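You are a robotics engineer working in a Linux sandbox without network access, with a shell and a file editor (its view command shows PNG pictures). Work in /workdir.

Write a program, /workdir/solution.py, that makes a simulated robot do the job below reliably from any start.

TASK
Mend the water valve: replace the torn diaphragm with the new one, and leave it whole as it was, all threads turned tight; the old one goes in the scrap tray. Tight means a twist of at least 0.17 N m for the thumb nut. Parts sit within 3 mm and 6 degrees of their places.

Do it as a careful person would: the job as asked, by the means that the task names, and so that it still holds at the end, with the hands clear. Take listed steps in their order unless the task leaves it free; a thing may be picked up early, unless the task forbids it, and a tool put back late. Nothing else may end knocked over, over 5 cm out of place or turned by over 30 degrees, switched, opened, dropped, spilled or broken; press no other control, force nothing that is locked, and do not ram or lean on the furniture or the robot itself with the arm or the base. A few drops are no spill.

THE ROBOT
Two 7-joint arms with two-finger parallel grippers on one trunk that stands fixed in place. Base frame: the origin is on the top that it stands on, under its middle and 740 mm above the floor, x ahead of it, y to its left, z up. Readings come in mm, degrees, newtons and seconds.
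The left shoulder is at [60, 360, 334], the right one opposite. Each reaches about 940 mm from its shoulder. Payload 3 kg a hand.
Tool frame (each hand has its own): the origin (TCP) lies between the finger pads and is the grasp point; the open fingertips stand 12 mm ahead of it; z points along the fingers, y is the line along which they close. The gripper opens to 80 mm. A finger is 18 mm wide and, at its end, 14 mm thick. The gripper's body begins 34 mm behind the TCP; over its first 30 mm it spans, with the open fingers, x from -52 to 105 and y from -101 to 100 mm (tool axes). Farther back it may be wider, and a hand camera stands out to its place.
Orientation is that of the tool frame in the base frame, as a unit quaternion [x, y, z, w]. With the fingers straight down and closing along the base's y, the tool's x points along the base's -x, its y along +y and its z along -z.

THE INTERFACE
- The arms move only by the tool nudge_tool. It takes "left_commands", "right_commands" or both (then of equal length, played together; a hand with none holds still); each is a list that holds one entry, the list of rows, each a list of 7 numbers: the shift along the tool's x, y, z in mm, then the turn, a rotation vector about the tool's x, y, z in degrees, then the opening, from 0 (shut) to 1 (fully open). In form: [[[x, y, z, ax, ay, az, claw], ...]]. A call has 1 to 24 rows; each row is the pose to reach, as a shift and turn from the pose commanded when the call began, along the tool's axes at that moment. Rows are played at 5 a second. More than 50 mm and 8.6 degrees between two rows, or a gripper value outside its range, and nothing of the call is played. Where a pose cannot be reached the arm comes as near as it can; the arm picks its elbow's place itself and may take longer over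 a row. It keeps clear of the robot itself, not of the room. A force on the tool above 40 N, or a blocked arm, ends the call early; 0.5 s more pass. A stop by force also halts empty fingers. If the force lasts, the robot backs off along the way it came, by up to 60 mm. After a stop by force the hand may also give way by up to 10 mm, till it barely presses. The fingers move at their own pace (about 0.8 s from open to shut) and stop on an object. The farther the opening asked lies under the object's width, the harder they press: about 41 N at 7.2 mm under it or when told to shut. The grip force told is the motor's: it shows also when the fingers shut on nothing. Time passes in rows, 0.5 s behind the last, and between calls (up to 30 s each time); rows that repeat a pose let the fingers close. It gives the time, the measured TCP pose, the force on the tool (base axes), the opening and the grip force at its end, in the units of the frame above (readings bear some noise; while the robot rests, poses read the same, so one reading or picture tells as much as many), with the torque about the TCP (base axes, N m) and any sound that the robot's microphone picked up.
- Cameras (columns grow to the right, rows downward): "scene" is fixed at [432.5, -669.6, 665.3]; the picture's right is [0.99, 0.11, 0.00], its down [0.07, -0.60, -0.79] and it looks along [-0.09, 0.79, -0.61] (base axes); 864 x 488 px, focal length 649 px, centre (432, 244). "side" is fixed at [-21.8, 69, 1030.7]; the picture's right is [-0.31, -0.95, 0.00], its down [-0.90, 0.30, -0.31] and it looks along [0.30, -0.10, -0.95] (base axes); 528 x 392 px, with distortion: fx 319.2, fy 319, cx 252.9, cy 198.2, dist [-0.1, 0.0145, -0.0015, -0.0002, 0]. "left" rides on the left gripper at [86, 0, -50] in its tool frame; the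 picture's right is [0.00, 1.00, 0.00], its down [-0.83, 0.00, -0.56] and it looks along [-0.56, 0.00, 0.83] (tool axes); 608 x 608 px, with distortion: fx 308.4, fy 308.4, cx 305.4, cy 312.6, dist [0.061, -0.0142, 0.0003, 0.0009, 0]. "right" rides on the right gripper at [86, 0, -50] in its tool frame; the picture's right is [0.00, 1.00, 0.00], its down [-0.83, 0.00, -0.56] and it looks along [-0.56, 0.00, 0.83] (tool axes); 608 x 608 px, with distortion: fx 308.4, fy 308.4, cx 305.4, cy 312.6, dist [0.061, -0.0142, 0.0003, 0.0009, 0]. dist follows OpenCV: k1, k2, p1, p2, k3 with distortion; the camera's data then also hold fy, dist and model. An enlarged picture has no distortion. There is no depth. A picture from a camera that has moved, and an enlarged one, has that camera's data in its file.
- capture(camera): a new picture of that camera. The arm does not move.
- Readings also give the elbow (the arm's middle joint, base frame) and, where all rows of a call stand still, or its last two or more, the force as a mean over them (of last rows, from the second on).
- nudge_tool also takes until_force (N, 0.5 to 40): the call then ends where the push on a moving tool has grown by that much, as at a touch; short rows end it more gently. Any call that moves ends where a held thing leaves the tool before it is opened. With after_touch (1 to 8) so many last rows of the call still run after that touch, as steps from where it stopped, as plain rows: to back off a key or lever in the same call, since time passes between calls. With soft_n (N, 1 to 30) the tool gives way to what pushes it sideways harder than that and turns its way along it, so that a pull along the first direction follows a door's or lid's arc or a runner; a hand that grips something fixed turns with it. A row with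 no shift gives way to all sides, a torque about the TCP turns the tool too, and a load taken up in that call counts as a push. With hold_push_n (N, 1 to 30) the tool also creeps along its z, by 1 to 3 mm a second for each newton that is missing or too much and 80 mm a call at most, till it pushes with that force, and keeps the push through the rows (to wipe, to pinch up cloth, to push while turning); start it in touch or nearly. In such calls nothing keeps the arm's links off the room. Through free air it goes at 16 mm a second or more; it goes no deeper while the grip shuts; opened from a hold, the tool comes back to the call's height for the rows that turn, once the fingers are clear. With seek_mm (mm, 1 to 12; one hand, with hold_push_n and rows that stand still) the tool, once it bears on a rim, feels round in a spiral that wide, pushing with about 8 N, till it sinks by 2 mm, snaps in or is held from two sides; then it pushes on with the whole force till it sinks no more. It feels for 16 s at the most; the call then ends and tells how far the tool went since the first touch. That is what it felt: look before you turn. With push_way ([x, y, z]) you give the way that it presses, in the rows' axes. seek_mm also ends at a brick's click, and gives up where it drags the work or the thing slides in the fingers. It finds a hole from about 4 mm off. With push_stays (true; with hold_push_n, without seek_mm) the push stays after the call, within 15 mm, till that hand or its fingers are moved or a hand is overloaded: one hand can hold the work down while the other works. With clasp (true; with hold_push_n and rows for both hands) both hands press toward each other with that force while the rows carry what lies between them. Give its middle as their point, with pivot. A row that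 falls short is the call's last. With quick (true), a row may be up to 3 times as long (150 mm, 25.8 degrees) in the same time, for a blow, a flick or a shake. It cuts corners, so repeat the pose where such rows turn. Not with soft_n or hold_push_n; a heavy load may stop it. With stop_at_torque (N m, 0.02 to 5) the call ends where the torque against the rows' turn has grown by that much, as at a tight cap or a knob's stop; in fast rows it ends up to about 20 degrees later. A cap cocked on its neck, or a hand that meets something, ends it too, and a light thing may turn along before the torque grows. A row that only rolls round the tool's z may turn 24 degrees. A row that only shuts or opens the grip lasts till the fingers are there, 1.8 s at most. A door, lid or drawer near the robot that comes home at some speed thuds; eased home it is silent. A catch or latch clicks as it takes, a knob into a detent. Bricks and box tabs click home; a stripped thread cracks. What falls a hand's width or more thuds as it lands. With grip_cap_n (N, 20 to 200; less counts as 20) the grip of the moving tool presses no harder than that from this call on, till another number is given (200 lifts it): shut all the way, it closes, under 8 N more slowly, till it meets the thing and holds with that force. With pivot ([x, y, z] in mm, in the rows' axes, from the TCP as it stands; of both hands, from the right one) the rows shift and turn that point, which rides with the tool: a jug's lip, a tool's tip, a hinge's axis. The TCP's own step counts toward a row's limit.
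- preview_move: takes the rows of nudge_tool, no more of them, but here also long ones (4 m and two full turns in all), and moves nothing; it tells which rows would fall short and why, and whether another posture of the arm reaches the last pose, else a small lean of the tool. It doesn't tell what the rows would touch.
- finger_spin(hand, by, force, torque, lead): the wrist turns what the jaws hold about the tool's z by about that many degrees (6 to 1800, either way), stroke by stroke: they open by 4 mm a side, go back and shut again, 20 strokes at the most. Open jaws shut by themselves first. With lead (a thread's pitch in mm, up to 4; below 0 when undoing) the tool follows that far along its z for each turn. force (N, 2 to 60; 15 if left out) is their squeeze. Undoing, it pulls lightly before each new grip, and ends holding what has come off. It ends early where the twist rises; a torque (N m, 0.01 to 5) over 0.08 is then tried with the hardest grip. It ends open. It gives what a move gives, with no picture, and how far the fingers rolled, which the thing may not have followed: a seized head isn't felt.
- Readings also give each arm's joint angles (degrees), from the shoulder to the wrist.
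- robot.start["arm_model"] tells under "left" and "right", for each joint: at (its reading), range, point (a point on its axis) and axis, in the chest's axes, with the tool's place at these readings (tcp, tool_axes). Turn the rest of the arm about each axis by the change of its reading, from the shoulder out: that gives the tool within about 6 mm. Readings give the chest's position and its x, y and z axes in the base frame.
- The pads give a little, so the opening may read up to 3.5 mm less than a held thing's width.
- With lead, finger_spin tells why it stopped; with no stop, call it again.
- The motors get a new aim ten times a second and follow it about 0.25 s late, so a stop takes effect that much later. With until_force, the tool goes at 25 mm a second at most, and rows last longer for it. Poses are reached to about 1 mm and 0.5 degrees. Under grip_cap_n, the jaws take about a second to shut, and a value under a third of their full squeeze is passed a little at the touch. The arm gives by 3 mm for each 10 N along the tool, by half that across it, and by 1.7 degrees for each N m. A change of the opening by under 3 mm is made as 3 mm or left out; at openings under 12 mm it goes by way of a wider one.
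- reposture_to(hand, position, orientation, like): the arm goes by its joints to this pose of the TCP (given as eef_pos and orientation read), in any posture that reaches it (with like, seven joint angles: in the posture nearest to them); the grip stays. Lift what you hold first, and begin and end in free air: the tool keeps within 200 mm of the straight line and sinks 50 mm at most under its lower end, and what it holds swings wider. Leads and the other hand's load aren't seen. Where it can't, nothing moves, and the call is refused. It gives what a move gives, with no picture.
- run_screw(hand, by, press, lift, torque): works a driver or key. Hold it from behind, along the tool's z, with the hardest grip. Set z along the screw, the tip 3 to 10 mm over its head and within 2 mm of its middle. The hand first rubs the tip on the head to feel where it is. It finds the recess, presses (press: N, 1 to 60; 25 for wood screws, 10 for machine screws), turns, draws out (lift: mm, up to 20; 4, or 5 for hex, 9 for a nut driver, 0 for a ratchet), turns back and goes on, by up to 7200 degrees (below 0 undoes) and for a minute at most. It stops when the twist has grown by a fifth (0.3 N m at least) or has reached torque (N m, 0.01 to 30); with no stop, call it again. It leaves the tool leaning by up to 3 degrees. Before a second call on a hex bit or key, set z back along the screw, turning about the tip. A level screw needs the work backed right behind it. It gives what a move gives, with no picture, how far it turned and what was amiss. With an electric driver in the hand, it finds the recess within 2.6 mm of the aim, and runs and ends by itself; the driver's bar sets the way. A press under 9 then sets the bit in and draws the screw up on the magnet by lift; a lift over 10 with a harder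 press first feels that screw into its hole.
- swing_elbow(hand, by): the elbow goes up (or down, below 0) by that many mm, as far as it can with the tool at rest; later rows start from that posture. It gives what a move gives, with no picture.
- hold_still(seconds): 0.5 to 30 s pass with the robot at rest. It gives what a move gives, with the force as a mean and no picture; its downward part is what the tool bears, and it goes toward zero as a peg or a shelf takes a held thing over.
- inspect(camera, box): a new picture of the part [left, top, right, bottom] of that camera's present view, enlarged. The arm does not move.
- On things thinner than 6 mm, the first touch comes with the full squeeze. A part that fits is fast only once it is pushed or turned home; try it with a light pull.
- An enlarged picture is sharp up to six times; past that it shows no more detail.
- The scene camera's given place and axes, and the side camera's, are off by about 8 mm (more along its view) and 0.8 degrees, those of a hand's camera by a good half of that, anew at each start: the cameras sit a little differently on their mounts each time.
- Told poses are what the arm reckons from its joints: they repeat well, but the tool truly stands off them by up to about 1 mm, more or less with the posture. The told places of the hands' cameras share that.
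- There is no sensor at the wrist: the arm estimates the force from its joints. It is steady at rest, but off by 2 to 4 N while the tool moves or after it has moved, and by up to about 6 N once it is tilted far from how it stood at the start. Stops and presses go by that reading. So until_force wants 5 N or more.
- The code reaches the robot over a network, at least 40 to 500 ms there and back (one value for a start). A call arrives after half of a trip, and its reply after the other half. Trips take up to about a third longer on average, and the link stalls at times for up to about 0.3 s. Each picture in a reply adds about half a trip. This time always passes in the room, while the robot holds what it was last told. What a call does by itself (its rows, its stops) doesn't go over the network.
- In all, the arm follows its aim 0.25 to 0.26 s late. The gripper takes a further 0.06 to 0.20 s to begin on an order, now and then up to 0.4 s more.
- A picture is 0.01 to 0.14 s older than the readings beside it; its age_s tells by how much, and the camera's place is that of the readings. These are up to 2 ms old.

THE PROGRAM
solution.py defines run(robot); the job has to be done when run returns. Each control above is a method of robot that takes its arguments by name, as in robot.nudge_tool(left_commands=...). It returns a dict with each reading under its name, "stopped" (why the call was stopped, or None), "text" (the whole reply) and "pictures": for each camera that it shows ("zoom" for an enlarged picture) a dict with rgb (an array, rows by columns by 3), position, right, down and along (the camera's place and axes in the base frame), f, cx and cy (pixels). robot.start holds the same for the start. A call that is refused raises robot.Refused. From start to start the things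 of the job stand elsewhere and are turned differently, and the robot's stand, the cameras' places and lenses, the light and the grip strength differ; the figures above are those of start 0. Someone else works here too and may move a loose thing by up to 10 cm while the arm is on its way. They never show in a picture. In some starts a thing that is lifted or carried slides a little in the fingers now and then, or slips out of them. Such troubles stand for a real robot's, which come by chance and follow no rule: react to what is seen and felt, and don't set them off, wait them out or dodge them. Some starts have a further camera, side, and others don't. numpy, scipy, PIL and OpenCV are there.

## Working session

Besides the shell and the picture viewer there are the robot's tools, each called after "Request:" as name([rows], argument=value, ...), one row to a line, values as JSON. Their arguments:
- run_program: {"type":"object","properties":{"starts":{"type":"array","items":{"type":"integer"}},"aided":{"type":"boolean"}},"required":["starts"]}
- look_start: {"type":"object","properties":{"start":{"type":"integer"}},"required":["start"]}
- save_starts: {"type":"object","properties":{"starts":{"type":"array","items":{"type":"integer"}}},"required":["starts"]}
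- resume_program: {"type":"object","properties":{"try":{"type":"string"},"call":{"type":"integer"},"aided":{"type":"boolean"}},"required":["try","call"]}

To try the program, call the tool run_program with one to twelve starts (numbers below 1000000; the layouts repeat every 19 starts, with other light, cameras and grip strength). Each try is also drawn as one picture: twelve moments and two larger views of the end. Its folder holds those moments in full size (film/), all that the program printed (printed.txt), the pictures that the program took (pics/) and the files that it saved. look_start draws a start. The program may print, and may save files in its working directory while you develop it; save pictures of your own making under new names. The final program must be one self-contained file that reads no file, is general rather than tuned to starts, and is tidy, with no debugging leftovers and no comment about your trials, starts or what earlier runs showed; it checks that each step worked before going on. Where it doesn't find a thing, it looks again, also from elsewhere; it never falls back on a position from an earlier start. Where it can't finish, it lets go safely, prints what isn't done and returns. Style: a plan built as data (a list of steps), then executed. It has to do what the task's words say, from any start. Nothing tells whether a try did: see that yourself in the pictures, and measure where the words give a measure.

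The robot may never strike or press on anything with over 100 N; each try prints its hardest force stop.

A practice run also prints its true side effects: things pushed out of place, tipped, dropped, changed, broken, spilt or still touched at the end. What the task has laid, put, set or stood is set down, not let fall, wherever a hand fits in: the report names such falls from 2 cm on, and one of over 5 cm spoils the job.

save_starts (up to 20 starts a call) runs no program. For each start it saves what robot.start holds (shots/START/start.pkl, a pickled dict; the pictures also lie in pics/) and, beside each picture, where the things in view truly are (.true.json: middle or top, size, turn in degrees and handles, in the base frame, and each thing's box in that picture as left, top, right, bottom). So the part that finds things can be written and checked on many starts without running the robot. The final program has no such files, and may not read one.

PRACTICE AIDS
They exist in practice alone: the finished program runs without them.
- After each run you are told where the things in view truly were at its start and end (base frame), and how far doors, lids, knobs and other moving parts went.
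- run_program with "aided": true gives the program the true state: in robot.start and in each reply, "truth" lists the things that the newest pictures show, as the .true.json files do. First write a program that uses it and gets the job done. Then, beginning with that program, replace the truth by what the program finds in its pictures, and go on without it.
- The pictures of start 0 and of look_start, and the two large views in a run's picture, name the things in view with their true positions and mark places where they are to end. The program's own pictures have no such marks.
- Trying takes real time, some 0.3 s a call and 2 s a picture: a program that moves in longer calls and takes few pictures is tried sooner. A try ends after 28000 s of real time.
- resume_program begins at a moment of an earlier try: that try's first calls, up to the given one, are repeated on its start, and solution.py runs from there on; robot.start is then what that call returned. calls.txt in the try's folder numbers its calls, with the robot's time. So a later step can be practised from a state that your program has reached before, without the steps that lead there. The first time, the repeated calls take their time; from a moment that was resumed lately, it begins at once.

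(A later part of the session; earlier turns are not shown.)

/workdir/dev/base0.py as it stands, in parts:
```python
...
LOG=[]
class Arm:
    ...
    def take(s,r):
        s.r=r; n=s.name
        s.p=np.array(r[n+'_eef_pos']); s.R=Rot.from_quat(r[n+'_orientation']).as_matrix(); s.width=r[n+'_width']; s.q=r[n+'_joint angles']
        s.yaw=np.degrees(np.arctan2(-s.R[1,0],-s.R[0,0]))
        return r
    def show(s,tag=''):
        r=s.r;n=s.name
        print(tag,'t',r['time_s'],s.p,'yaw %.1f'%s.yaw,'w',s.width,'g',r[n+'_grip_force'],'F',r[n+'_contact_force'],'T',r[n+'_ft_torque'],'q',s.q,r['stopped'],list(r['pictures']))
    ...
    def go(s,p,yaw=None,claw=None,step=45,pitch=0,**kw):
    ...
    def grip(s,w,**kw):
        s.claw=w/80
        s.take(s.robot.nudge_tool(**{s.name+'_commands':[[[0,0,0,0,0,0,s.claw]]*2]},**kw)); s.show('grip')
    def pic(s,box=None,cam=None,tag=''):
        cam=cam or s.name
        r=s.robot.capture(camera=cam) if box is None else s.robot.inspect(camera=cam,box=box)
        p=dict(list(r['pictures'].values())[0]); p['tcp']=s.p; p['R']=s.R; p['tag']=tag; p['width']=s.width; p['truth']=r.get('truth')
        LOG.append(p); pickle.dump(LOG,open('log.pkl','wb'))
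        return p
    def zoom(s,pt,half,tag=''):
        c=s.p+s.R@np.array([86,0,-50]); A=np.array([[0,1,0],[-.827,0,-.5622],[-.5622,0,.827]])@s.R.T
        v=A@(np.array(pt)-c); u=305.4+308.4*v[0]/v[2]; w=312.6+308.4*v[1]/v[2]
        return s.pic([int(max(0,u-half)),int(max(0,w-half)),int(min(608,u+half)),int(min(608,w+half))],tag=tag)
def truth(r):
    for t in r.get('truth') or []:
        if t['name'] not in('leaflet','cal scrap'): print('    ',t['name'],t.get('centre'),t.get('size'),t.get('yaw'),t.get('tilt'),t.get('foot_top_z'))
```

```bash
cd /workdir; cut -c1-330 runs/003_start2/printed.txt; cat > dev/mont.py <<'E'
import sys,glob
from PIL import Image, ImageDraw
def mont(fs,out='dev/a.png',cols=3,w=600):
    ims=[Image.open(f).convert('RGB') for f in fs]
    h=max(int(im.height*w/im.width) for im in ims)
    W=Image.new('RGB',(w*min(cols,len(fs)),h*((len(fs)+cols-1)//cols)))
    for i,(f,im) in enumerate(zip(fs,ims)):
        im=im.resize((w,int(im.height*w/im.width)),Image.LANCZOS); ImageDraw.Draw(im).text((3,3),f.split('/')[-1],fill=(0,255,0))
        W.paste(im,((i%cols)*w,(i//cols)*h))
    W.save(out)
if __name__=='__main__': mont(sys.argv[3:],cols=int(sys.argv[1]),w=int(sys.argv[2]))
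E
ls runs/003_start2/pics; python3 dev/mont.py 3 600 $(ls runs/003_start2/pics/*.png | grep -v 000_)
```

```text
go t 0.8 [568.2 -97.3 350. ] yaw -0.2 w 79.9 g 0.2 F [-1.3, -0.9, 0.4] T [0.08, 0.01, 0.02] q [22.5, 3.4, 5.0, 111.7, -0.3, 64.9, 27.8] None []
go t 4.1 [280.1  50.  350.3] yaw 90.1 w 79.9 g 0.0 F [0.2, -0.2, -0.3] T [0.14, 0.03, 0.01] q [42.4, -15.7, 18.1, 132.2, 5.8, 62.9, -33.0] None []
time_s: 4.1
left_eef_pos: [574.9, 290.5, 265.8]
left_orientation: [-0.001, 1.0, 0.0, 0.0]
left_contact_force: [0.2, 0.0, 0.1]
left_ft_torque: [-0.03, -0.01, -0.02]
left_width: 79.9
left_grip_force: 0.1
left_joint angles: [4.8, -0.2, 2.9, 129.2, 0.1, 51.0, 7.8]
left_elbow: [140.9, 349.2, 649.8]
right_eef_pos: [280.1, 50.0, 350.3]
right_orientation: [0.708, -0.707, -0.002, 0.001]
right_contact_force: [0.2, -0.2, -0.3]
right_ft_torque: [0.14, 0.03, 0.01]
right_width: 79.9
right_grip_force: 0.0
right_joint angles: [42.4, -15.7, 18.1, 132.2, 5.8, 62.9, -33.0]
right_elbow: [34.9, -347.9, 659.1]
right joints allow a turn about the tool's z of: [190.0, -180.0]
chest position: [0.1, 0.0, 333.9]
chest axes: [[1.0, 0.0, -0.0001], [0.0, 1.0, 0.0], [0.0001, 0.0, 1.0]]
go t 5.9 [280.3  49.9 130.4] yaw 90.1 w 79.9 g 0.0 F [-1.4, -1.9, -0.9] T [0.16, -0.11, 0.0] q [41.2, 8.0, 19.8, 144.2, -6.0, 28.5, -24.0] None []
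go t 7.0 [280.4  49.5 130.3] yaw 90.1 w 79.9 g 0.0 F [-1.4, -1.8, -1.2] T [0.17, -0.1, -0.02] q [41.2, 7.9, 19.8, 144.3, -6.0, 28.4, -24.0] None []
go t 10.2 [280.1  50.1 129.7] yaw -0.5 w 79.9 g 0.1 F [0.4, -1.6, -0.8] T [0.22, 0.14, 0.0] q [49.4, 7.8, 11.9, 144.2, -3.5, 28.3, 64.8] None []
go t 11.7 [280.3  -1.3 103.6] yaw 0.5 w 79.9 g 0.3 F [-1.5, 3.9, 6.0] T [0.6, 0.09, 0.12] q [46.5, 6.4, 11.3, 153.1, -1.8, 19.4, 58.9] None []
every row is in reach
{'stopped': None, 'text': "right hand would fall short: row 1 (row 1: the arm would meet the robot's body; short by 41.0 mm and 0.0 degrees; no clear posture reaches the last pose from here; it does with the tool turned by [0.0, 30.0, -1.0] degrees about the base axes)", 'right hand would fall short': "row 1 (row 1: the arm woul
{'stopped': None, 'text': 'every row is in reach', 'every row is in reach': '', 'truth': [{'name': 'new diaphragm', 'centre': [233.0, 245.0, 8.0], 'size': [65.0, 65.0, 16.0], 'yaw': -116.0, 'tilt': 0, 'foot_top_z': [0.0, 17.0]}, {'name': 'push plate', 'centre': [280.0, 48.0, 69.0], 'size': [48.0, 48.0, 47.0], 'yaw': -90.0, 'tilt
{'stopped': None, 'text': "right hand would fall short: row 1 (row 1: the arm would meet the robot's body; short by 69.0 mm and 9.0 degrees; no clear posture reaches the last pose from here; it does with the tool turned by [-19.0, 23.0, 0.0] degrees about the base axes)", 'right hand would fall short': "row 1 (row 1: the arm wou
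000_left.json
000_left.png
000_right.json
000_right.png
000_scene.json
000_scene.png
000_side.json
000_side.png
003_right.json
003_right.png
006_right.json
006_right.png
008_zoom.json
008_zoom.png
010_right.json
010_right.png
011_zoom.json
011_zoom.png
014_right.json
014_right.png
015_zoom.json
015_zoom.png
```

View /workdir/dev/a.png

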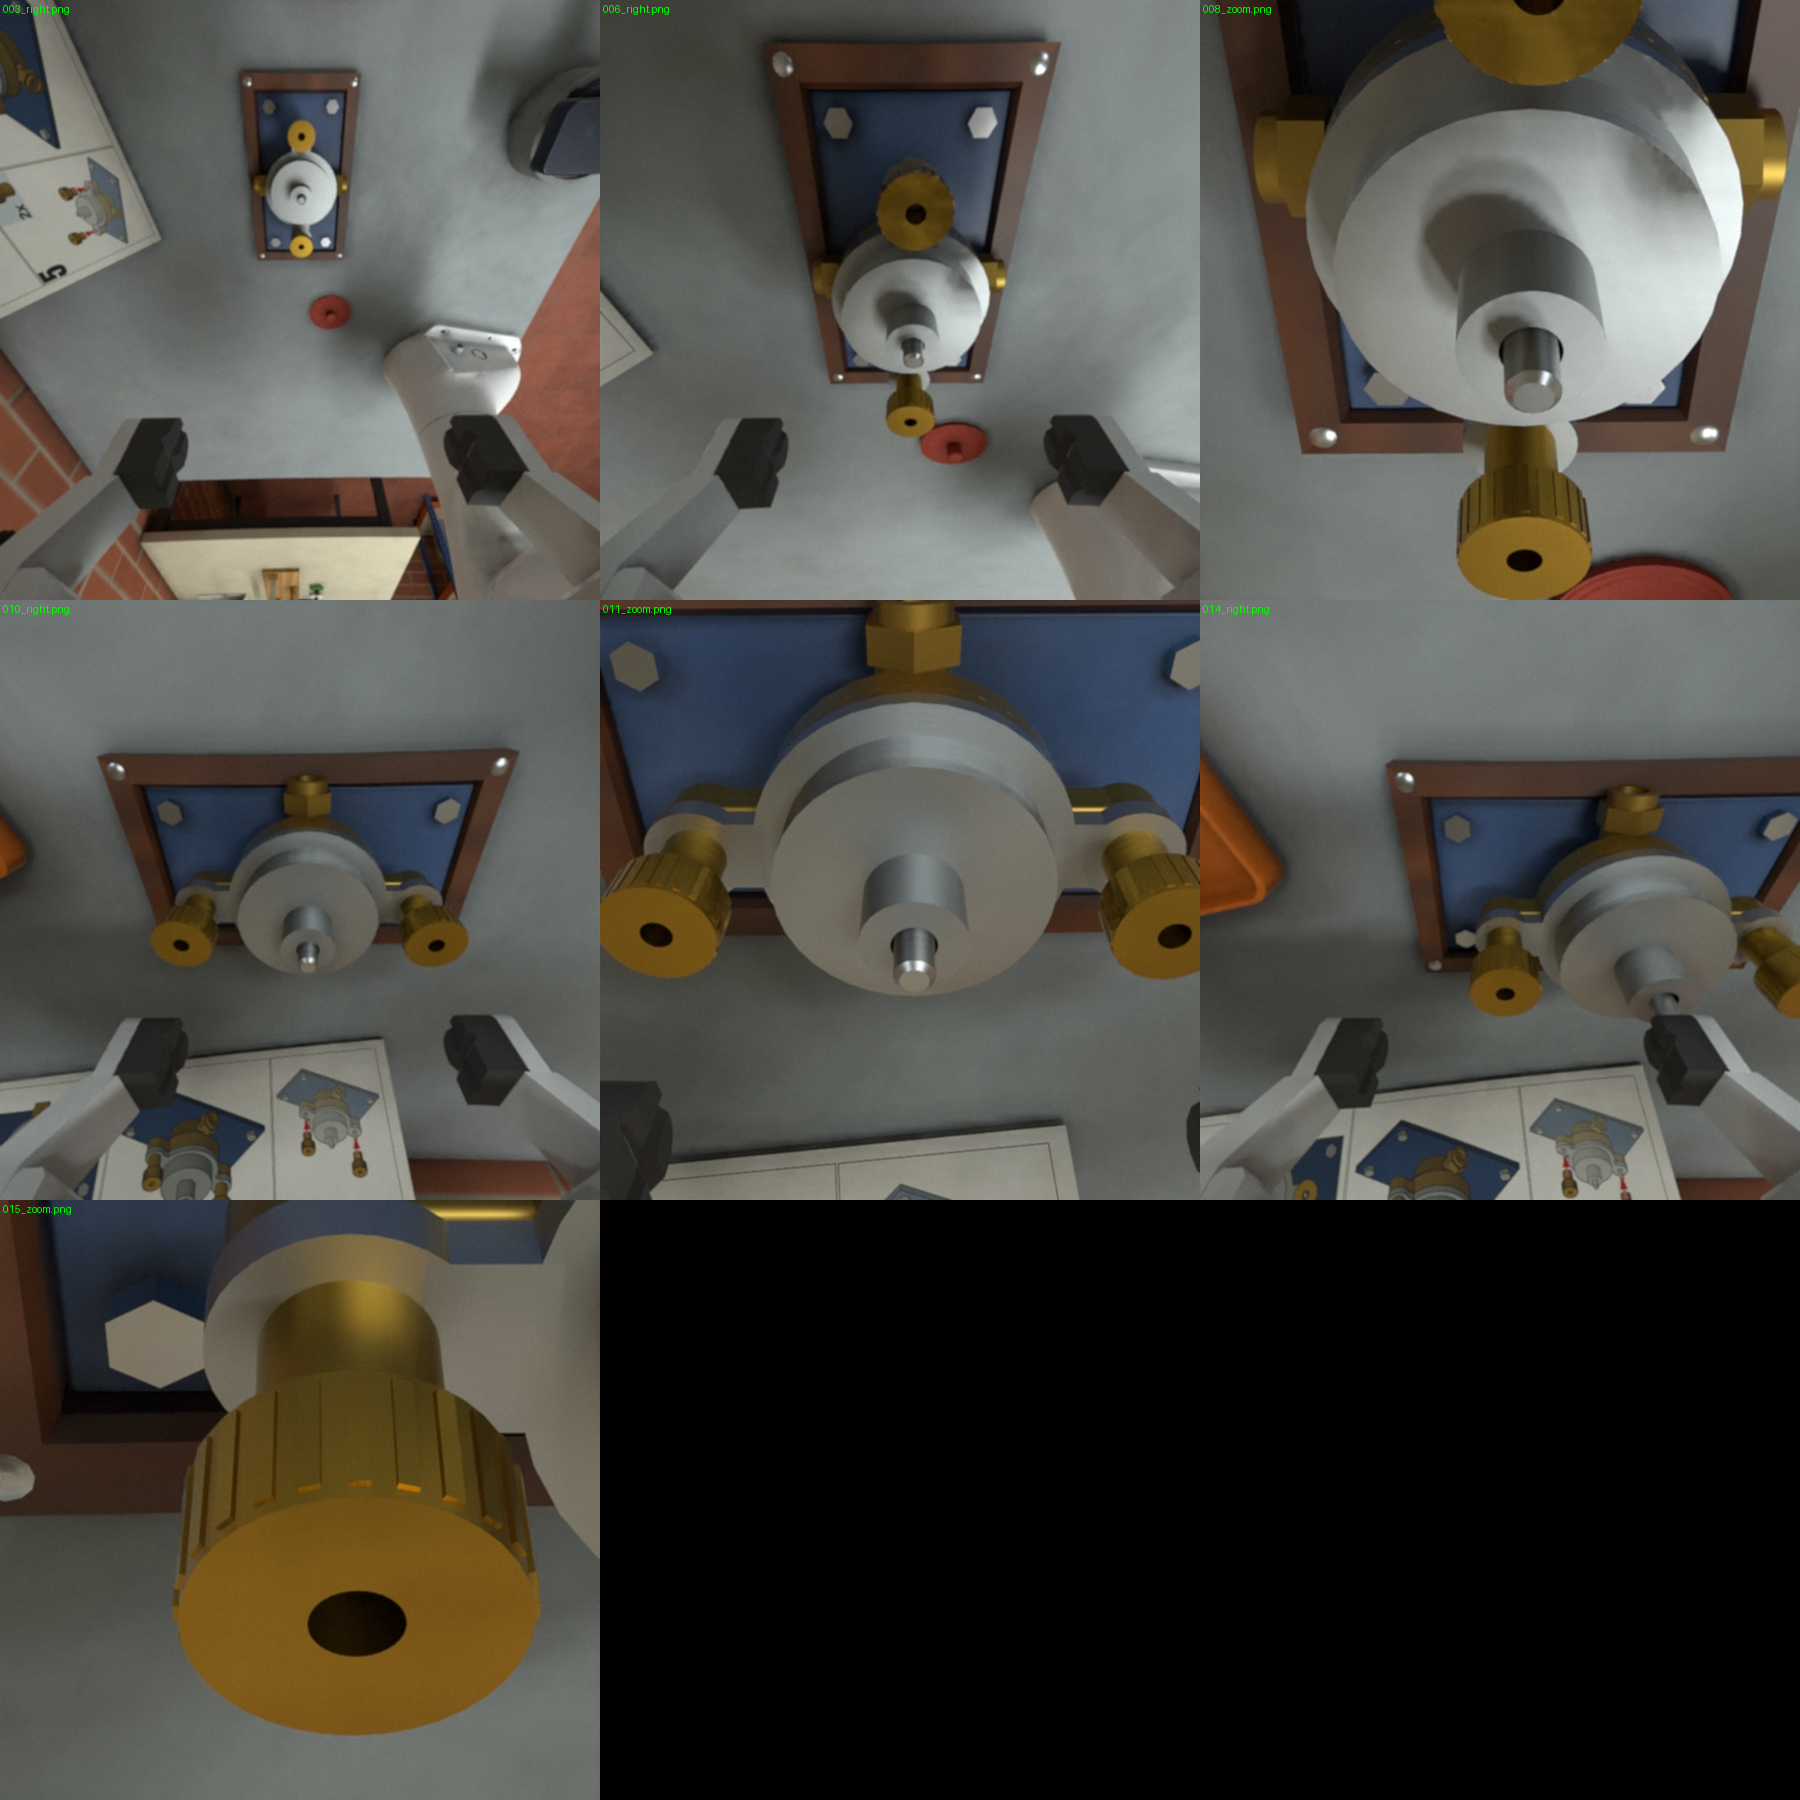

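```bash
cd /workdir; ls runs/003_start2; cat > dev/c1.py <<'E'
import pickle,numpy as np
from scipy.spatial.transform import Rotation as Rot
np.set_printoptions(precision=3,suppress=True,linewidth=200)
L=pickle.load(open('runs/003_start2/log.pkl','rb'))
for p in L:
    A=np.array([p['right'],p['down'],p['along']])
    print(p['R'].T@(p['position']-p['tcp']), Rot.from_matrix(A@p['R']).as_euler('xyz',degrees=True),p['f'],p['cx'],p['cy'],p.get('fy'),p.get('dist'),p['rgb'].shape,p['age_s'])
for s in range(0,20,2):
    d=pickle.load(open(f'shots/{s}/start.pkl','rb'))
    for h in('left','right'):
        p=d['pictures'][h];R=Rot.from_quat(d[h+'_orientation']).as_matrix()
        A=np.array([p['right'],p['down'],p['along']])
        print(s,h,R.T@(p['position']-d[h+'_eef_pos']), Rot.from_matrix(A@R).as_euler('xyz',degrees=True),p['f'],p['cx'],p['cy'],p.get('fy'),p.get('dist'),p.get('model'),p['rgb'].shape)
print({(pickle.load(open(f'shots/{s}/start.pkl','rb'))['pictures']['side'].get('model')) for s in range(20)})
E
python3 dev/c1.py
```

```text
calls.txt
film
film.png
log.pkl
pics
printed.txt
solution.py
[ 86.431  -0.168 -49.524] [  0.021  34.135 -89.815] 308.4 305.4 312.6 308.4 [ 0.061 -0.014  0.     0.001  0.   ] (608, 608, 3) 0.028
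[ 86.671  -0.548 -49.577] [ -0.049  34.157 -89.924] 308.4 305.4 312.6 308.4 [ 0.061 -0.014  0.     0.001  0.   ] (608, 608, 3) 0.039
[ 86.471  -0.448 -49.577] [ -0.062  34.17  -89.944] 858.7 302.5 248.5 None None (608, 608, 3) 0.047
[ 86.498  -0.691 -49.599] [  0.107  34.265 -89.832] 308.4 305.4 312.6 308.4 [ 0.061 -0.014  0.     0.001  0.   ] (608, 608, 3) 0.035
[ 86.497  -0.791 -49.599] [  0.162  34.265 -89.737] 633.6 305.0 263.7 None None (608, 608, 3) 0.022
[ 86.212  -0.423 -49.501] [  0.104  34.203 -89.91 ] 308.4 305.4 312.6 308.4 [ 0.061 -0.014  0.     0.001  0.   ] (608, 608, 3) 0.034
[ 86.312  -0.422 -49.502] [  0.104  34.201 -89.91 ] 1566.1 341.6 -9.9 None None (608, 608, 3) 0.042
0 left [ 85.1  -0.1 -50.1] [ -0.117  34.241 -90.086] 308.4 305.4 312.6 308.4 [ 0.061 -0.014  0.     0.001  0.   ] radial (608, 608, 3)
0 right [ 86.2  -0.6 -50. ] [ -0.106  34.208 -90.029] 308.4 305.4 312.6 308.4 [ 0.061 -0.014  0.     0.001  0.   ] radial (608, 608, 3)
2 left [ 85.001  -0.23  -49.9  ] [ -0.045  34.229 -89.968] 308.4 305.4 312.6 308.4 [ 0.061 -0.014  0.     0.001  0.   ] radial (608, 608, 3)
2 right [ 86.098  -0.845 -49.572] [  0.045  34.254 -89.908] 308.4 305.4 312.6 308.4 [ 0.061 -0.014  0.     0.001  0.   ] radial (608, 608, 3)
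4 left [ 84.9   0.  -50.2] [  0.061  34.151 -89.881] 308.4 305.4 312.6 308.4 [ 0.061 -0.014  0.     0.001  0.   ] radial (608, 608, 3)
4 right [ 86.406  -0.58  -49.671] [  0.13   34.189 -89.922] 308.4 305.4 312.6 308.4 [ 0.061 -0.014  0.     0.001  0.   ] radial (608, 608, 3)
6 left [ 85.    -0.14 -49.9 ] [ -0.032  34.358 -89.986] 308.4 305.4 312.6 308.4 [ 0.061 -0.014  0.     0.001  0.   ] radial (608, 608, 3)
6 right [ 86.3  -0.3 -49.8] [  0.076  34.34  -89.958] 308.4 305.4 312.6 308.4 [ 0.061 -0.014  0.     0.001  0.   ] radial (608, 608, 3)
8 left [ 85.1   0.1 -50.2] [ -0.047  34.237 -90.021] 308.4 305.4 312.6 308.4 [ 0.061 -0.014  0.     0.001  0.   ] radial (608, 608, 3)
8 right [ 86.2  -0.2 -49.6] [ -0.049  34.195 -90.003] 308.4 305.4 312.6 308.4 [ 0.061 -0.014  0.     0.001  0.   ] radial (608, 608, 3)
10 left [ 85.1  -0.3 -50.3] [ -0.022  34.169 -89.997] 308.4 305.4 312.6 308.4 [ 0.061 -0.014  0.     0.001  0.   ] radial (608, 608, 3)
10 right [ 86.3  -0.2 -49.4] [ -0.007  34.138 -89.99 ] 308.4 305.4 312.6 308.4 [ 0.061 -0.014  0.     0.001  0.   ] radial (608, 608, 3)
12 left [ 85.1  -0.3 -50.1] [ -0.083  34.125 -90.095] 308.4 305.4 312.6 308.4 [ 0.061 -0.014  0.     0.001  0.   ] radial (608, 608, 3)
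12 right [ 86.     -0.372 -49.672] [ -0.091  34.101 -90.101] 308.4 305.4 312.6 308.4 [ 0.061 -0.014  0.     0.001  0.   ] radial (608, 608, 3)
14 left [ 85.1   0.  -50. ] [ -0.16   34.187 -90.152] 308.4 305.4 312.6 308.4 [ 0.061 -0.014  0.     0.001  0.   ] radial (608, 608, 3)
14 right [ 86.3  -0.4 -49.5] [ -0.171  34.154 -90.141] 308.4 305.4 312.6 308.4 [ 0.061 -0.014  0.     0.001  0.   ] radial (608, 608, 3)
16 left [ 85.2    -0.2   -49.971] [  0.014  34.197 -90.015] 308.4 305.4 312.6 308.4 [ 0.061 -0.014  0.     0.001  0.   ] radial (608, 608, 3)
16 right [ 86.1  -0.5 -49.8] [ -0.028  34.179 -90.059] 308.4 305.4 312.6 308.4 [ 0.061 -0.014  0.     0.001  0.   ] radial (608, 608, 3)
18 left [ 85.2   -0.27 -50.3 ] [ -0.062  34.278 -89.998] 308.4 305.4 312.6 308.4 [ 0.061 -0.014  0.     0.001  0.   ] radial (608, 608, 3)
18 right [ 86.1  -0.5 -49.2] [ -0.     34.262 -90.022] 308.4 305.4 312.6 308.4 [ 0.061 -0.014  0.     0.001  0.   ] radial (608, 608, 3)
{'radial'}
```

```bash
cd /workdir; cat dev/base0.py > solution.py; cat >> solution.py <<'E'
def extra(r): return [l for l in r['text'].split('\n') if not l.startswith(('left_','right_','chest','time_s'))]
def run(robot):
    a=Arm(robot,'right')
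    a.go([a.p[0],a.p[1],350])
    a.go([280,50,350],90)
    a.pic([70,390,230,550],tag='finger')
    for yaw in (0,60,120,180,240):
        a.go([280,50,135],yaw); a.pic(tag='cal')
    a.go([280,50,220],180); a.pic(tag='cal')
    a.go([280,50,220],90); a.pic(tag='cal')
    a.go([280,-3,120],90,claw=0)
    a.grip(0)
    a.pic([225,390,385,550],tag='finger')
    a.grip(36)
    a.go([280,-3,110],90)
    a.go([280,-3,81],90,step=10)
    a.pic([205,330,405,530],tag='nut')
    for k in range(5):
        a.take(robot.finger_spin(hand='right',by=-720,force=30,torque=1.0,lead=-1.0)); a.show('spin'); print(extra(a.r))
        a.pic([205,330,405,530],tag='nut'); truth(LOG[-1])
        if a.r['right_grip_force']>3: break
E
```

```text
(no output)
```

Request:
run_program(starts=[2], aided=true)

```text
start 2: the program ran to its end; ended at 268 s after 32 calls; force stops 0; side effects: cal nut1 is still touched; picture: runs/004_start2/film.png
truly, at the start (base frame, mm): new diaphragm middle [233.0, 245.0, 8.0], turned -116.0 degrees; valve cover middle [280.0, 49.0, 65.0], turned -90.0 degrees; thumb nut middle [280.0, 101.0, 67.0], turned -90.0 degrees; thumb nut middle [280.0, -3.0, 66.0], turned -90.0 degrees; cal scrap top [239.0, -185.0, 4.0], turned -77.0 degrees; leaflet middle [592.0, -71.0, 133.0], turned -81.0 degrees; water valve body middle [280.0, 50.0, 35.0], turned -90.0 degrees
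truly, at the end (base frame, mm): new diaphragm middle [233.0, 245.0, 8.0], turned -116.0 degrees; push plate middle [280.0, 49.0, 70.0], turned -90.0 degrees; valve cover middle [280.0, 49.0, 65.0], turned -90.0 degrees; thumb nut middle [280.0, 101.0, 67.0], turned -90.0 degrees; thumb nut middle [279.0, -4.0, 76.0], turned -68.0 degrees; cal scrap top [239.0, -185.0, 4.0], turned -77.0 degrees; water valve body middle [280.0, 49.0, 35.0], turned -90.0 degrees; scrap tray middle [239.0, -185.0, 11.0], turned -77.0 degrees; leaflet middle [592.0, -71.0, 133.0], turned -81.0 degrees
0, 82.0]
     water valve body [280.0, 49.0, 35.0] [170.0, 104.0, 66.0] -90.0 1 [0.0, 69.0]
     scrap tray [239.0, -185.0, 11.0] [130.0, 110.0, 22.0] -77.0 0 [0.0, 22.0]
spin t 142.0 [278.2  -3.4  92.4] yaw -88.2 w 36.5 g 0.1 F [-0.1, -0.3, -1.5] T [0.14, 0.06, -0.03] q [-19.9, 29.9, 69.1, 148.5, -58.9, 33.4, -171.8] None []
['fingers rolled: -720.0', 'strokes: 5']
     new diaphragm [233.0, 245.0, 8.0] [65.0, 65.0, 16.0] -116.0 0 [0.0, 17.0]
     push plate [279.0, 48.0, 70.0] [48.0, 48.0, 47.0] -90.0 1 [46.0, 93.0]
     valve cover [279.0, 48.0, 65.0] [128.0, 76.0, 37.0] -90.0 1 [45.0, 85.0]
     thumb nut [279.0, 100.0, 67.0] [24.0, 24.0, 28.0] -90.0 1 [53.0, 82.0]
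     thumb nut [279.0, -4.0, 70.0] [24.0, 24.0, 28.0] -104.0 1 [55.0, 84.0]
     water valve body [279.0, 49.0, 35.0] [170.0, 104.0, 66.0] -90.0 1 [0.0, 69.0]
     scrap tray [239.0, -185.0, 11.0] [130.0, 110.0, 22.0] -77.0 0 [0.0, 22.0]
spin t 215.9 [278.1  -3.2  95.4] yaw -151.6 w 35.6 g 0.0 F [-1.6, -1.7, -0.1] T [0.24, -0.24, 0.02] q [-9.4, 18.2, 60.5, 150.8, -42.6, 24.6, -119.0] None []
['fingers rolled: -710.0', 'strokes: 6']
     new diaphragm [233.0, 245.0, 8.0] [65.0, 65.0, 16.0] -116.0 0 [0.0, 17.0]
     push plate [280.0, 48.0, 70.0] [48.0, 48.0, 47.0] -90.0 1 [46.0, 93.0]
     valve cover [280.0, 48.0, 65.0] [128.0, 76.0, 37.0] -90.0 1 [45.0, 85.0]
     thumb nut [280.0, 100.0, 67.0] [24.0, 24.0, 28.0] -90.0 1 [53.0, 82.0]
     thumb nut [279.0, -4.0, 71.0] [24.0, 24.0, 28.0] -119.0 1 [57.0, 86.0]
     water valve body [280.0, 49.0, 35.0] [170.0, 104.0, 66.0] -90.0 1 [0.0, 69.0]
     scrap tray [239.0, -185.0, 11.0] [130.0, 110.0, 22.0] -77.0 0 [0.0, 22.0]
spin t 267.9 [278.3  -3.9 100.6] yaw -40.0 w 22.5 g 41.2 F [0.4, -1.6, -1.3] T [0.4, 0.13, 0.09] q [-33.0, 66.5, 82.6, 146.6, -84.6, 66.4, -208.7] it has come off its thread and is still held []
['fingers rolled: -390.0', 'strokes: 7', 'stopped: it has come off its thread and is still held']
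     new diaphragm [233.0, 245.0, 8.0] [65.0, 65.0, 16.0] -116.0 0 [0.0, 17.0]
     push plate [280.0, 49.0, 70.0] [48.0, 48.0, 47.0] -90.0 0 [46.0, 93.0]
     valve cover [280.0, 49.0, 65.0] [128.0, 76.0, 37.0] -90.0 0 [46.0, 84.0]
     thumb nut [280.0, 101.0, 67.0] [24.0, 24.0, 28.0] -90.0 0 [53.0, 81.0]
     thumb nut [279.0, -4.0, 76.0] [24.0, 24.0, 28.0] -68.0 2 [62.0, 91.0]
     water valve body [280.0, 49.0, 35.0] [170.0, 104.0, 66.0] -90.0 0 [1.0, 68.0]
     scrap tray [239.0, -185.0, 11.0] [130.0, 110.0, 22.0] -77.0 0 [0.0, 22.0]
```

```bash
cd /workdir; grep -v '^     [nspvw]' runs/004_start2/printed.txt | cut -c1-250; python3 dev/mont.py 4 400 $(ls runs/004_start2/pics/*zoom.png) runs/004_start2/film/11*
```

```text
go t 0.8 [568.2 -97.3 349.9] yaw -0.2 w 79.9 g 0.2 F [-1.2, -1.0, 0.3] T [0.09, 0.02, 0.01] q [22.5, 3.4, 5.0, 111.7, -0.3, 64.8, 27.8] None []
go t 4.0 [280.4  49.6 350.6] yaw 90.1 w 79.9 g 0.0 F [0.4, -0.1, 0.0] T [0.17, 0.09, 0.02] q [42.4, -15.8, 18.1, 132.3, 5.7, 62.9, -32.9] None []
go t 7.2 [279.7  50.1 134.4] yaw -0.1 w 79.9 g 0.0 F [-1.1, 0.4, 1.2] T [0.0, -0.13, 0.13] q [36.3, 7.6, 24.7, 144.2, -6.7, 29.1, 66.8] None []
go t 9.7 [279.9  50.2 135.8] yaw 60.1 w 79.9 g 0.0 F [-0.1, -2.3, 0.2] T [0.4, 0.01, 0.03] q [30.1, 7.8, 30.7, 144.2, -8.1, 29.1, 7.5] None []
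go t 12.1 [280.4  49.7 134.9] yaw 120.2 w 79.9 g 0.1 F [-0.7, -1.5, 1.0] T [0.18, -0.02, 0.08] q [23.3, 8.6, 37.1, 144.2, -10.6, 29.3, -50.9] None []
go t 14.5 [280.4  50.  134.8] yaw -179.9 w 79.9 g 0.0 F [-1.0, -0.3, 1.1] T [-0.05, -0.13, 0.15] q [15.3, 9.9, 44.7, 143.8, -14.0, 30.1, -108.3] None []
go t 17.0 [280.1  50.1 134.9] yaw -120.3 w 79.9 g 0.2 F [-0.9, -0.3, -0.7] T [-0.01, 0.0, -0.02] q [7.4, 11.5, 52.1, 143.7, -17.7, 30.3, -165.3] None []
go t 19.4 [279.7  50.2 220.6] yaw 179.8 w 79.9 g 0.0 F [0.2, -2.3, -0.5] T [0.29, 0.07, 0.01] q [7.7, -7.8, 54.4, 142.0, 8.9, 42.8, -124.4] None []
go t 22.7 [279.3  49.2 219.8] yaw 90.0 w 79.9 g 0.0 F [-0.6, -1.3, -0.9] T [0.15, 0.0, -0.08] q [-3.6, -10.7, 65.8, 141.9, 14.4, 43.6, -38.8] None []
go t 24.1 [280.3  -2.1 119.3] yaw 90.3 w 0.0 g 29.8 F [-1.0, -0.8, 0.9] T [0.16, 0.01, 0.11] q [-7.2, 8.2, 62.4, 152.3, -18.0, 24.8, -18.9] None []
grip t 25.2 [280.8  -2.1 119.7] yaw 90.2 w 0.0 g 29.3 F [-1.2, -0.9, 1.2] T [0.15, -0.02, 0.1] q [-7.3, 8.1, 62.5, 152.2, -17.8, 24.9, -19.1] None []
grip t 26.8 [280.8  -2.1 119.6] yaw 90.2 w 36.0 g 0.1 F [-1.2, -0.8, 1.2] T [0.16, -0.02, 0.1] q [-7.3, 8.1, 62.4, 152.2, -17.8, 24.9, -19.1] None []
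go t 27.7 [279.5  -3.3 109.9] yaw 90.2 w 36.0 g 0.1 F [-0.6, -2.5, 0.2] T [0.35, 0.02, 0.03] q [-4.6, 10.8, 58.7, 151.9, -22.4, 24.4, -15.9] None []
go t 28.9 [280.5  -2.2  81.6] yaw 89.8 w 36.0 g 0.0 F [-0.6, 0.1, -0.2] T [-0.08, 0.01, 0.15] q [4.8, 16.8, 47.0, 150.2, -35.3, 21.8, -5.9] None []
spin t 81.6 [278.7  -3.9  86.8] yaw -89.3 w 36.8 g 0.1 F [0.7, -0.6, -0.9] T [0.07, 0.19, -0.03] q [-20.3, 33.1, 69.0, 147.8, -62.4, 35.4, -168.7] None []
['fingers rolled: -720.0', 'strokes: 5']
     thumb nut [280.0, 100.0, 67.0] [24.0, 24.0, 28.0] -90.0 1 [53.0, 82.0]
     thumb nut [280.0, -4.0, 68.0] [24.0, 24.0, 28.0] -105.0 1 [53.0, 82.0]
spin t 142.0 [278.2  -3.4  92.4] yaw -88.2 w 36.5 g 0.1 F [-0.1, -0.3, -1.5] T [0.14, 0.06, -0.03] q [-19.9, 29.9, 69.1, 148.5, -58.9, 33.4, -171.8] None []
['fingers rolled: -720.0', 'strokes: 5']
     thumb nut [279.0, 100.0, 67.0] [24.0, 24.0, 28.0] -90.0 1 [53.0, 82.0]
     thumb nut [279.0, -4.0, 70.0] [24.0, 24.0, 28.0] -104.0 1 [55.0, 84.0]
spin t 215.9 [278.1  -3.2  95.4] yaw -151.6 w 35.6 g 0.0 F [-1.6, -1.7, -0.1] T [0.24, -0.24, 0.02] q [-9.4, 18.2, 60.5, 150.8, -42.6, 24.6, -119.0] None []
['fingers rolled: -710.0', 'strokes: 6']
     thumb nut [280.0, 100.0, 67.0] [24.0, 24.0, 28.0] -90.0 1 [53.0, 82.0]
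     thumb nut [279.0, -4.0, 71.0] [24.0, 24.0, 28.0] -119.0 1 [57.0, 86.0]
spin t 267.9 [278.3  -3.9 100.6] yaw -40.0 w 22.5 g 41.2 F [0.4, -1.6, -1.3] T [0.4, 0.13, 0.09] q [-33.0, 66.5, 82.6, 146.6, -84.6, 66.4, -208.7] it has come off its thread and is still held []
['fingers rolled: -390.0', 'strokes: 7', 'stopped: it has come off its thread and is still held']
     thumb nut [280.0, 101.0, 67.0] [24.0, 24.0, 28.0] -90.0 0 [53.0, 81.0]
     thumb nut [279.0, -4.0, 76.0] [24.0, 24.0, 28.0] -68.0 2 [62.0, 91.0]
```

View /workdir/dev/a.png

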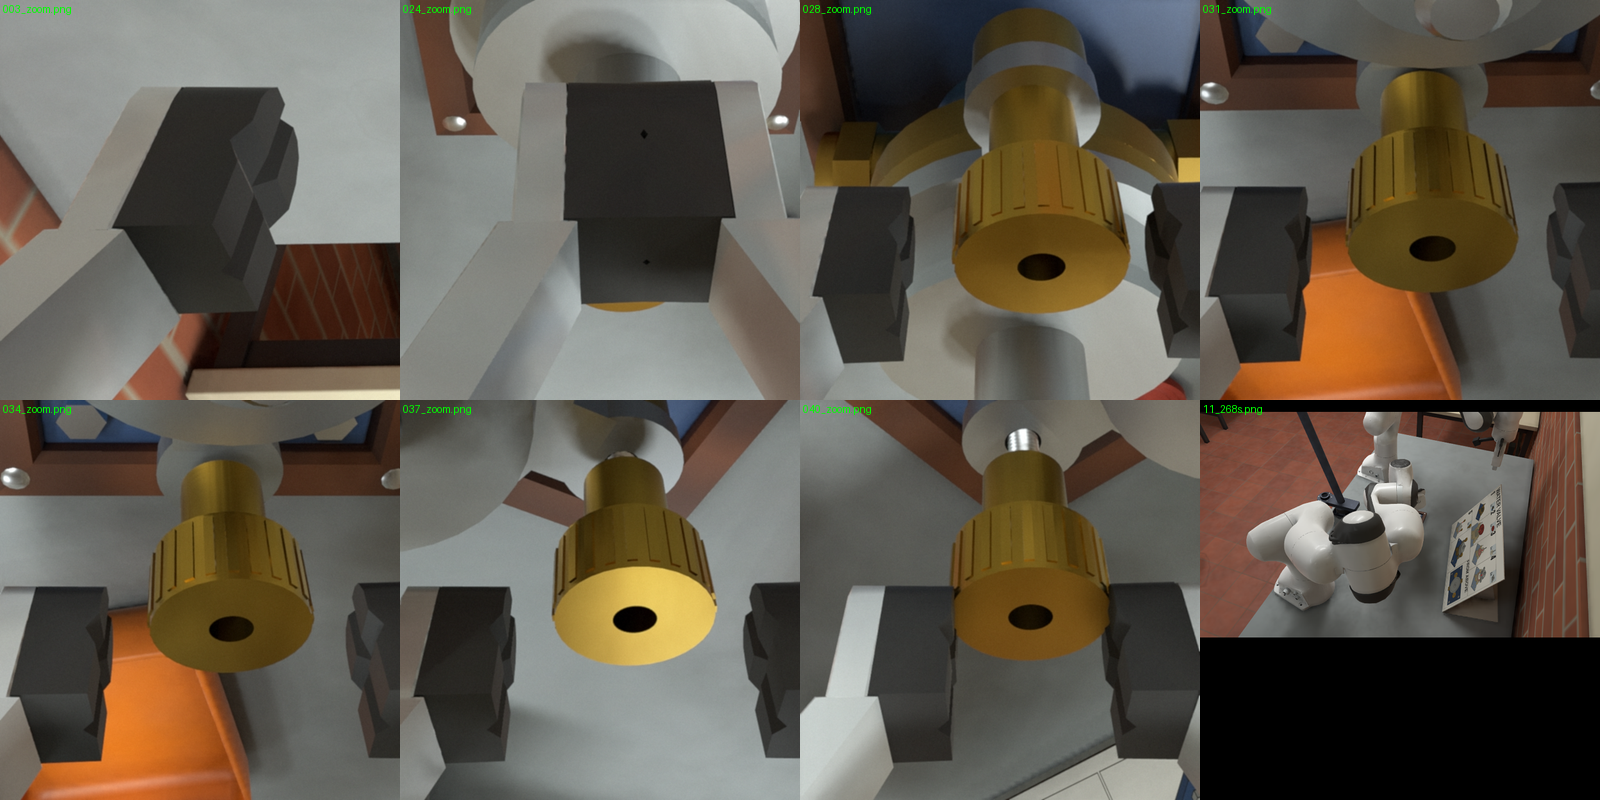

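```bash
cd /workdir; cat >> dev/base0.py <<'E'
import time
T0=time.time()
def extra(r): return [l for l in r['text'].split('\n') if not l.startswith(('left_','right_','chest','time_s'))]
def fine(a,p,yaw,n=4,tol=0.3):
    for k in range(n):
        if np.linalg.norm(a.p-p)<tol: break
        a.go(p,yaw)
def roll(a,deg,dz=0,**kw):
    n=int(np.ceil(abs(deg)/23.5))
    rows=[[0,0,dz*k/n,0,0,deg*k/n,a.claw] for k in range(1,n+1)]
    a.take(a.robot.nudge_tool(**{a.name+'_commands':[rows]},**kw)); a.show('roll')
def wall(): print('WALL',round(time.time()-T0))
E
cat dev/base0.py > solution.py; cat >> solution.py <<'E'
def run(robot):
    a=Arm(robot,'right')
    a.go([a.p[0],a.p[1],350])
    a.go([280,50,350],0,claw=36/80)
    for y,park in ((-3,[400,-60]),(101,[400,0])):
        a.go([280,y,125],0)
        fine(a,[280,y,125],0)
        a.go([280,y,81],0,step=15)
        fine(a,[280,y,81],0)
        wall()
        for k in range(8):
            a.grip(0); roll(a,-225,-225/360); a.grip(34); roll(a,225)
            if k%3==0: truth(a.pic([205,330,405,530],tag='nut'))
        wall()
        a.go([a.p[0],a.p[1],82],0,step=15)
        a.take(robot.finger_spin(hand='right',by=-1800,force=30,lead=-1.0)); a.show('spin'); print(extra(a.r))
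        wall()
        a.claw=0
        truth(a.pic([205,330,405,530],tag='nut'))
        a.go(a.p+[0,0,50],step=10)
        truth(a.pic([205,330,405,530],tag='nutheld'))
        a.take(robot.swing_elbow(hand='right',by=200)); a.show('swing'); print(extra(a.r))
        roll(a,-(a.q[6]+45))
        a.go([*park,130],90)
        a.go([*park,45],90)
        a.go([*park,10],90,step=3,until_force=5); print(extra(a.r))
        a.grip(36)
        a.go([*park,70],90,step=20)
        truth(a.zoom([*park,14],60,tag='nutpark'))
        a.go([*park,130],90)
    wall()
    a.go([280,49,130],0,claw=36/80)
    a.pic(tag='cover'); a.zoom([280,49,60],150,tag='cover')
    a.go([280,49,81],0,step=15); fine(a,[280,49,81],0)
    a.grip(0)
    truth(a.pic(tag='covergrip'))
    a.go(a.p+[0,0,65],step=8)
    truth(a.pic(tag='coverheld'))
    a.go([400,130,146],0)
    a.go([400,130,50],0)
    a.go([400,130,20],0,step=3,until_force=5)
    a.grip(40)
    a.go([400,130,100],0,step=20); truth(a.pic(tag='coverpark'))
    a.go([400,130,130],0)
    a.go([280,49,130],0,claw=24/80)
    truth(a.zoom([280,49,60],150,tag='plate'))
    a.go([280,49,130],90)
    a.zoom([280,49,60],110,tag='plate')
    a.go([280,49,84],90,step=15); fine(a,[280,49,84],90)
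    a.grip(0)
    a.go(a.p+[0,0,45],step=8)
    truth(a.pic([180,260,430,510],tag='plateheld'))
    a.go([380,250,130],90)
    a.go([380,250,55],90)
    a.go([380,250,20],90,step=3,until_force=5)
    a.grip(30)
    a.go([380,250,100],90,step=20); truth(a.zoom([380,250,20],80,tag='platepark'))
    a.go([380,250,130],90)
    a.go([280,49,110],90,claw=26/80)
    truth(a.zoom([280,49,45],110,tag='old'))
    a.go([280,49,110],0)
    truth(a.zoom([280,49,45],150,tag='old'))
    wall()
    print('.'*1500)
E
```

```text
(no output)
```

Request:
run_program(starts=[2], aided=true)

```text
start 2: the program ran to its end; ended at 295 s after 154 calls; force stops 0; side effects: none; picture: runs/005_start2/film.png
truly, at the start (base frame, mm): new diaphragm middle [233.0, 245.0, 8.0], turned -116.0 degrees; valve cover middle [280.0, 49.0, 65.0], turned -90.0 degrees; thumb nut middle [280.0, 101.0, 67.0], turned -90.0 degrees; thumb nut middle [280.0, -3.0, 66.0], turned -90.0 degrees; cal scrap top [239.0, -185.0, 4.0], turned -77.0 degrees; leaflet middle [592.0, -71.0, 133.0], turned -81.0 degrees; water valve body middle [280.0, 50.0, 35.0], turned -90.0 degrees
truly, at the end (base frame, mm): new diaphragm middle [233.0, 245.0, 8.0], turned -116.0 degrees; push plate middle [307.0, 98.0, 19.0], turned 51.0 degrees; valve cover middle [400.0, 131.0, 19.0], turned -94.0 degrees; thumb nut middle [399.0, 2.0, 14.0], turned 9.0 degrees; thumb nut middle [399.0, -59.0, 14.0], turned -169.0 degrees; torn diaphragm middle [279.0, 50.0, 50.0], turned -90.0 degrees; cal scrap top [239.0, -185.0, 4.0], turned -77.0 degrees; water valve body middle [279.0, 50.0, 35.0], turned -90.0 degrees; scrap tray middle [239.0, -185.0, 11.0], turned -77.0 degrees; leaflet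 middle [592.0, -71.0, 133.0], turned -81.0 degrees
 50.0, 50.0] [65.0, 65.0, 16.0] -90.0 1 [41.0, 59.0]
     water valve body [279.0, 50.0, 35.0] [170.0, 104.0, 66.0] -90.0 1 [0.0, 69.0]
     scrap tray [239.0, -185.0, 11.0] [130.0, 110.0, 22.0] -77.0 0 [0.0, 22.0]
go t 294.8 [279.9  48.9 110.4] yaw -0.2 w 26.0 g 0.0 F [1.0, -1.8, -1.6] T [0.29, 0.16, 0.07] q [-41.2, -38.5, 108.2, 139.7, 59.1, 43.8, 21.6] None []
     new diaphragm [233.0, 245.0, 8.0] [65.0, 65.0, 16.0] -116.0 0 [0.0, 17.0]
     push plate [307.0, 98.0, 19.0] [48.0, 48.0, 47.0] 51.0 113 [-17.0, 56.0]
     valve cover [400.0, 131.0, 19.0] [128.0, 76.0, 37.0] -94.0 0 [0.0, 37.0]
     thumb nut [399.0, 2.0, 14.0] [24.0, 24.0, 28.0] 9.0 0 [0.0, 28.0]
     thumb nut [399.0, -59.0, 14.0] [24.0, 24.0, 28.0] -169.0 0 [0.0, 28.0]
     torn diaphragm [279.0, 50.0, 50.0] [65.0, 65.0, 16.0] -90.0 1 [41.0, 59.0]
     water valve body [279.0, 50.0, 35.0] [170.0, 104.0, 66.0] -90.0 1 [0.0, 69.0]
     scrap tray [239.0, -185.0, 11.0] [130.0, 110.0, 22.0] -77.0 0 [0.0, 22.0]
WALL 619
.....................................................................................................................................................................................................................................................................................................................................................................................................................................................................................................................................................................................................................................................................................................................................................................................................................................................................................................................................................................................................................................................................................................................................................................................................................................................................................................................................................................................................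.......................................................................................................................................................
```

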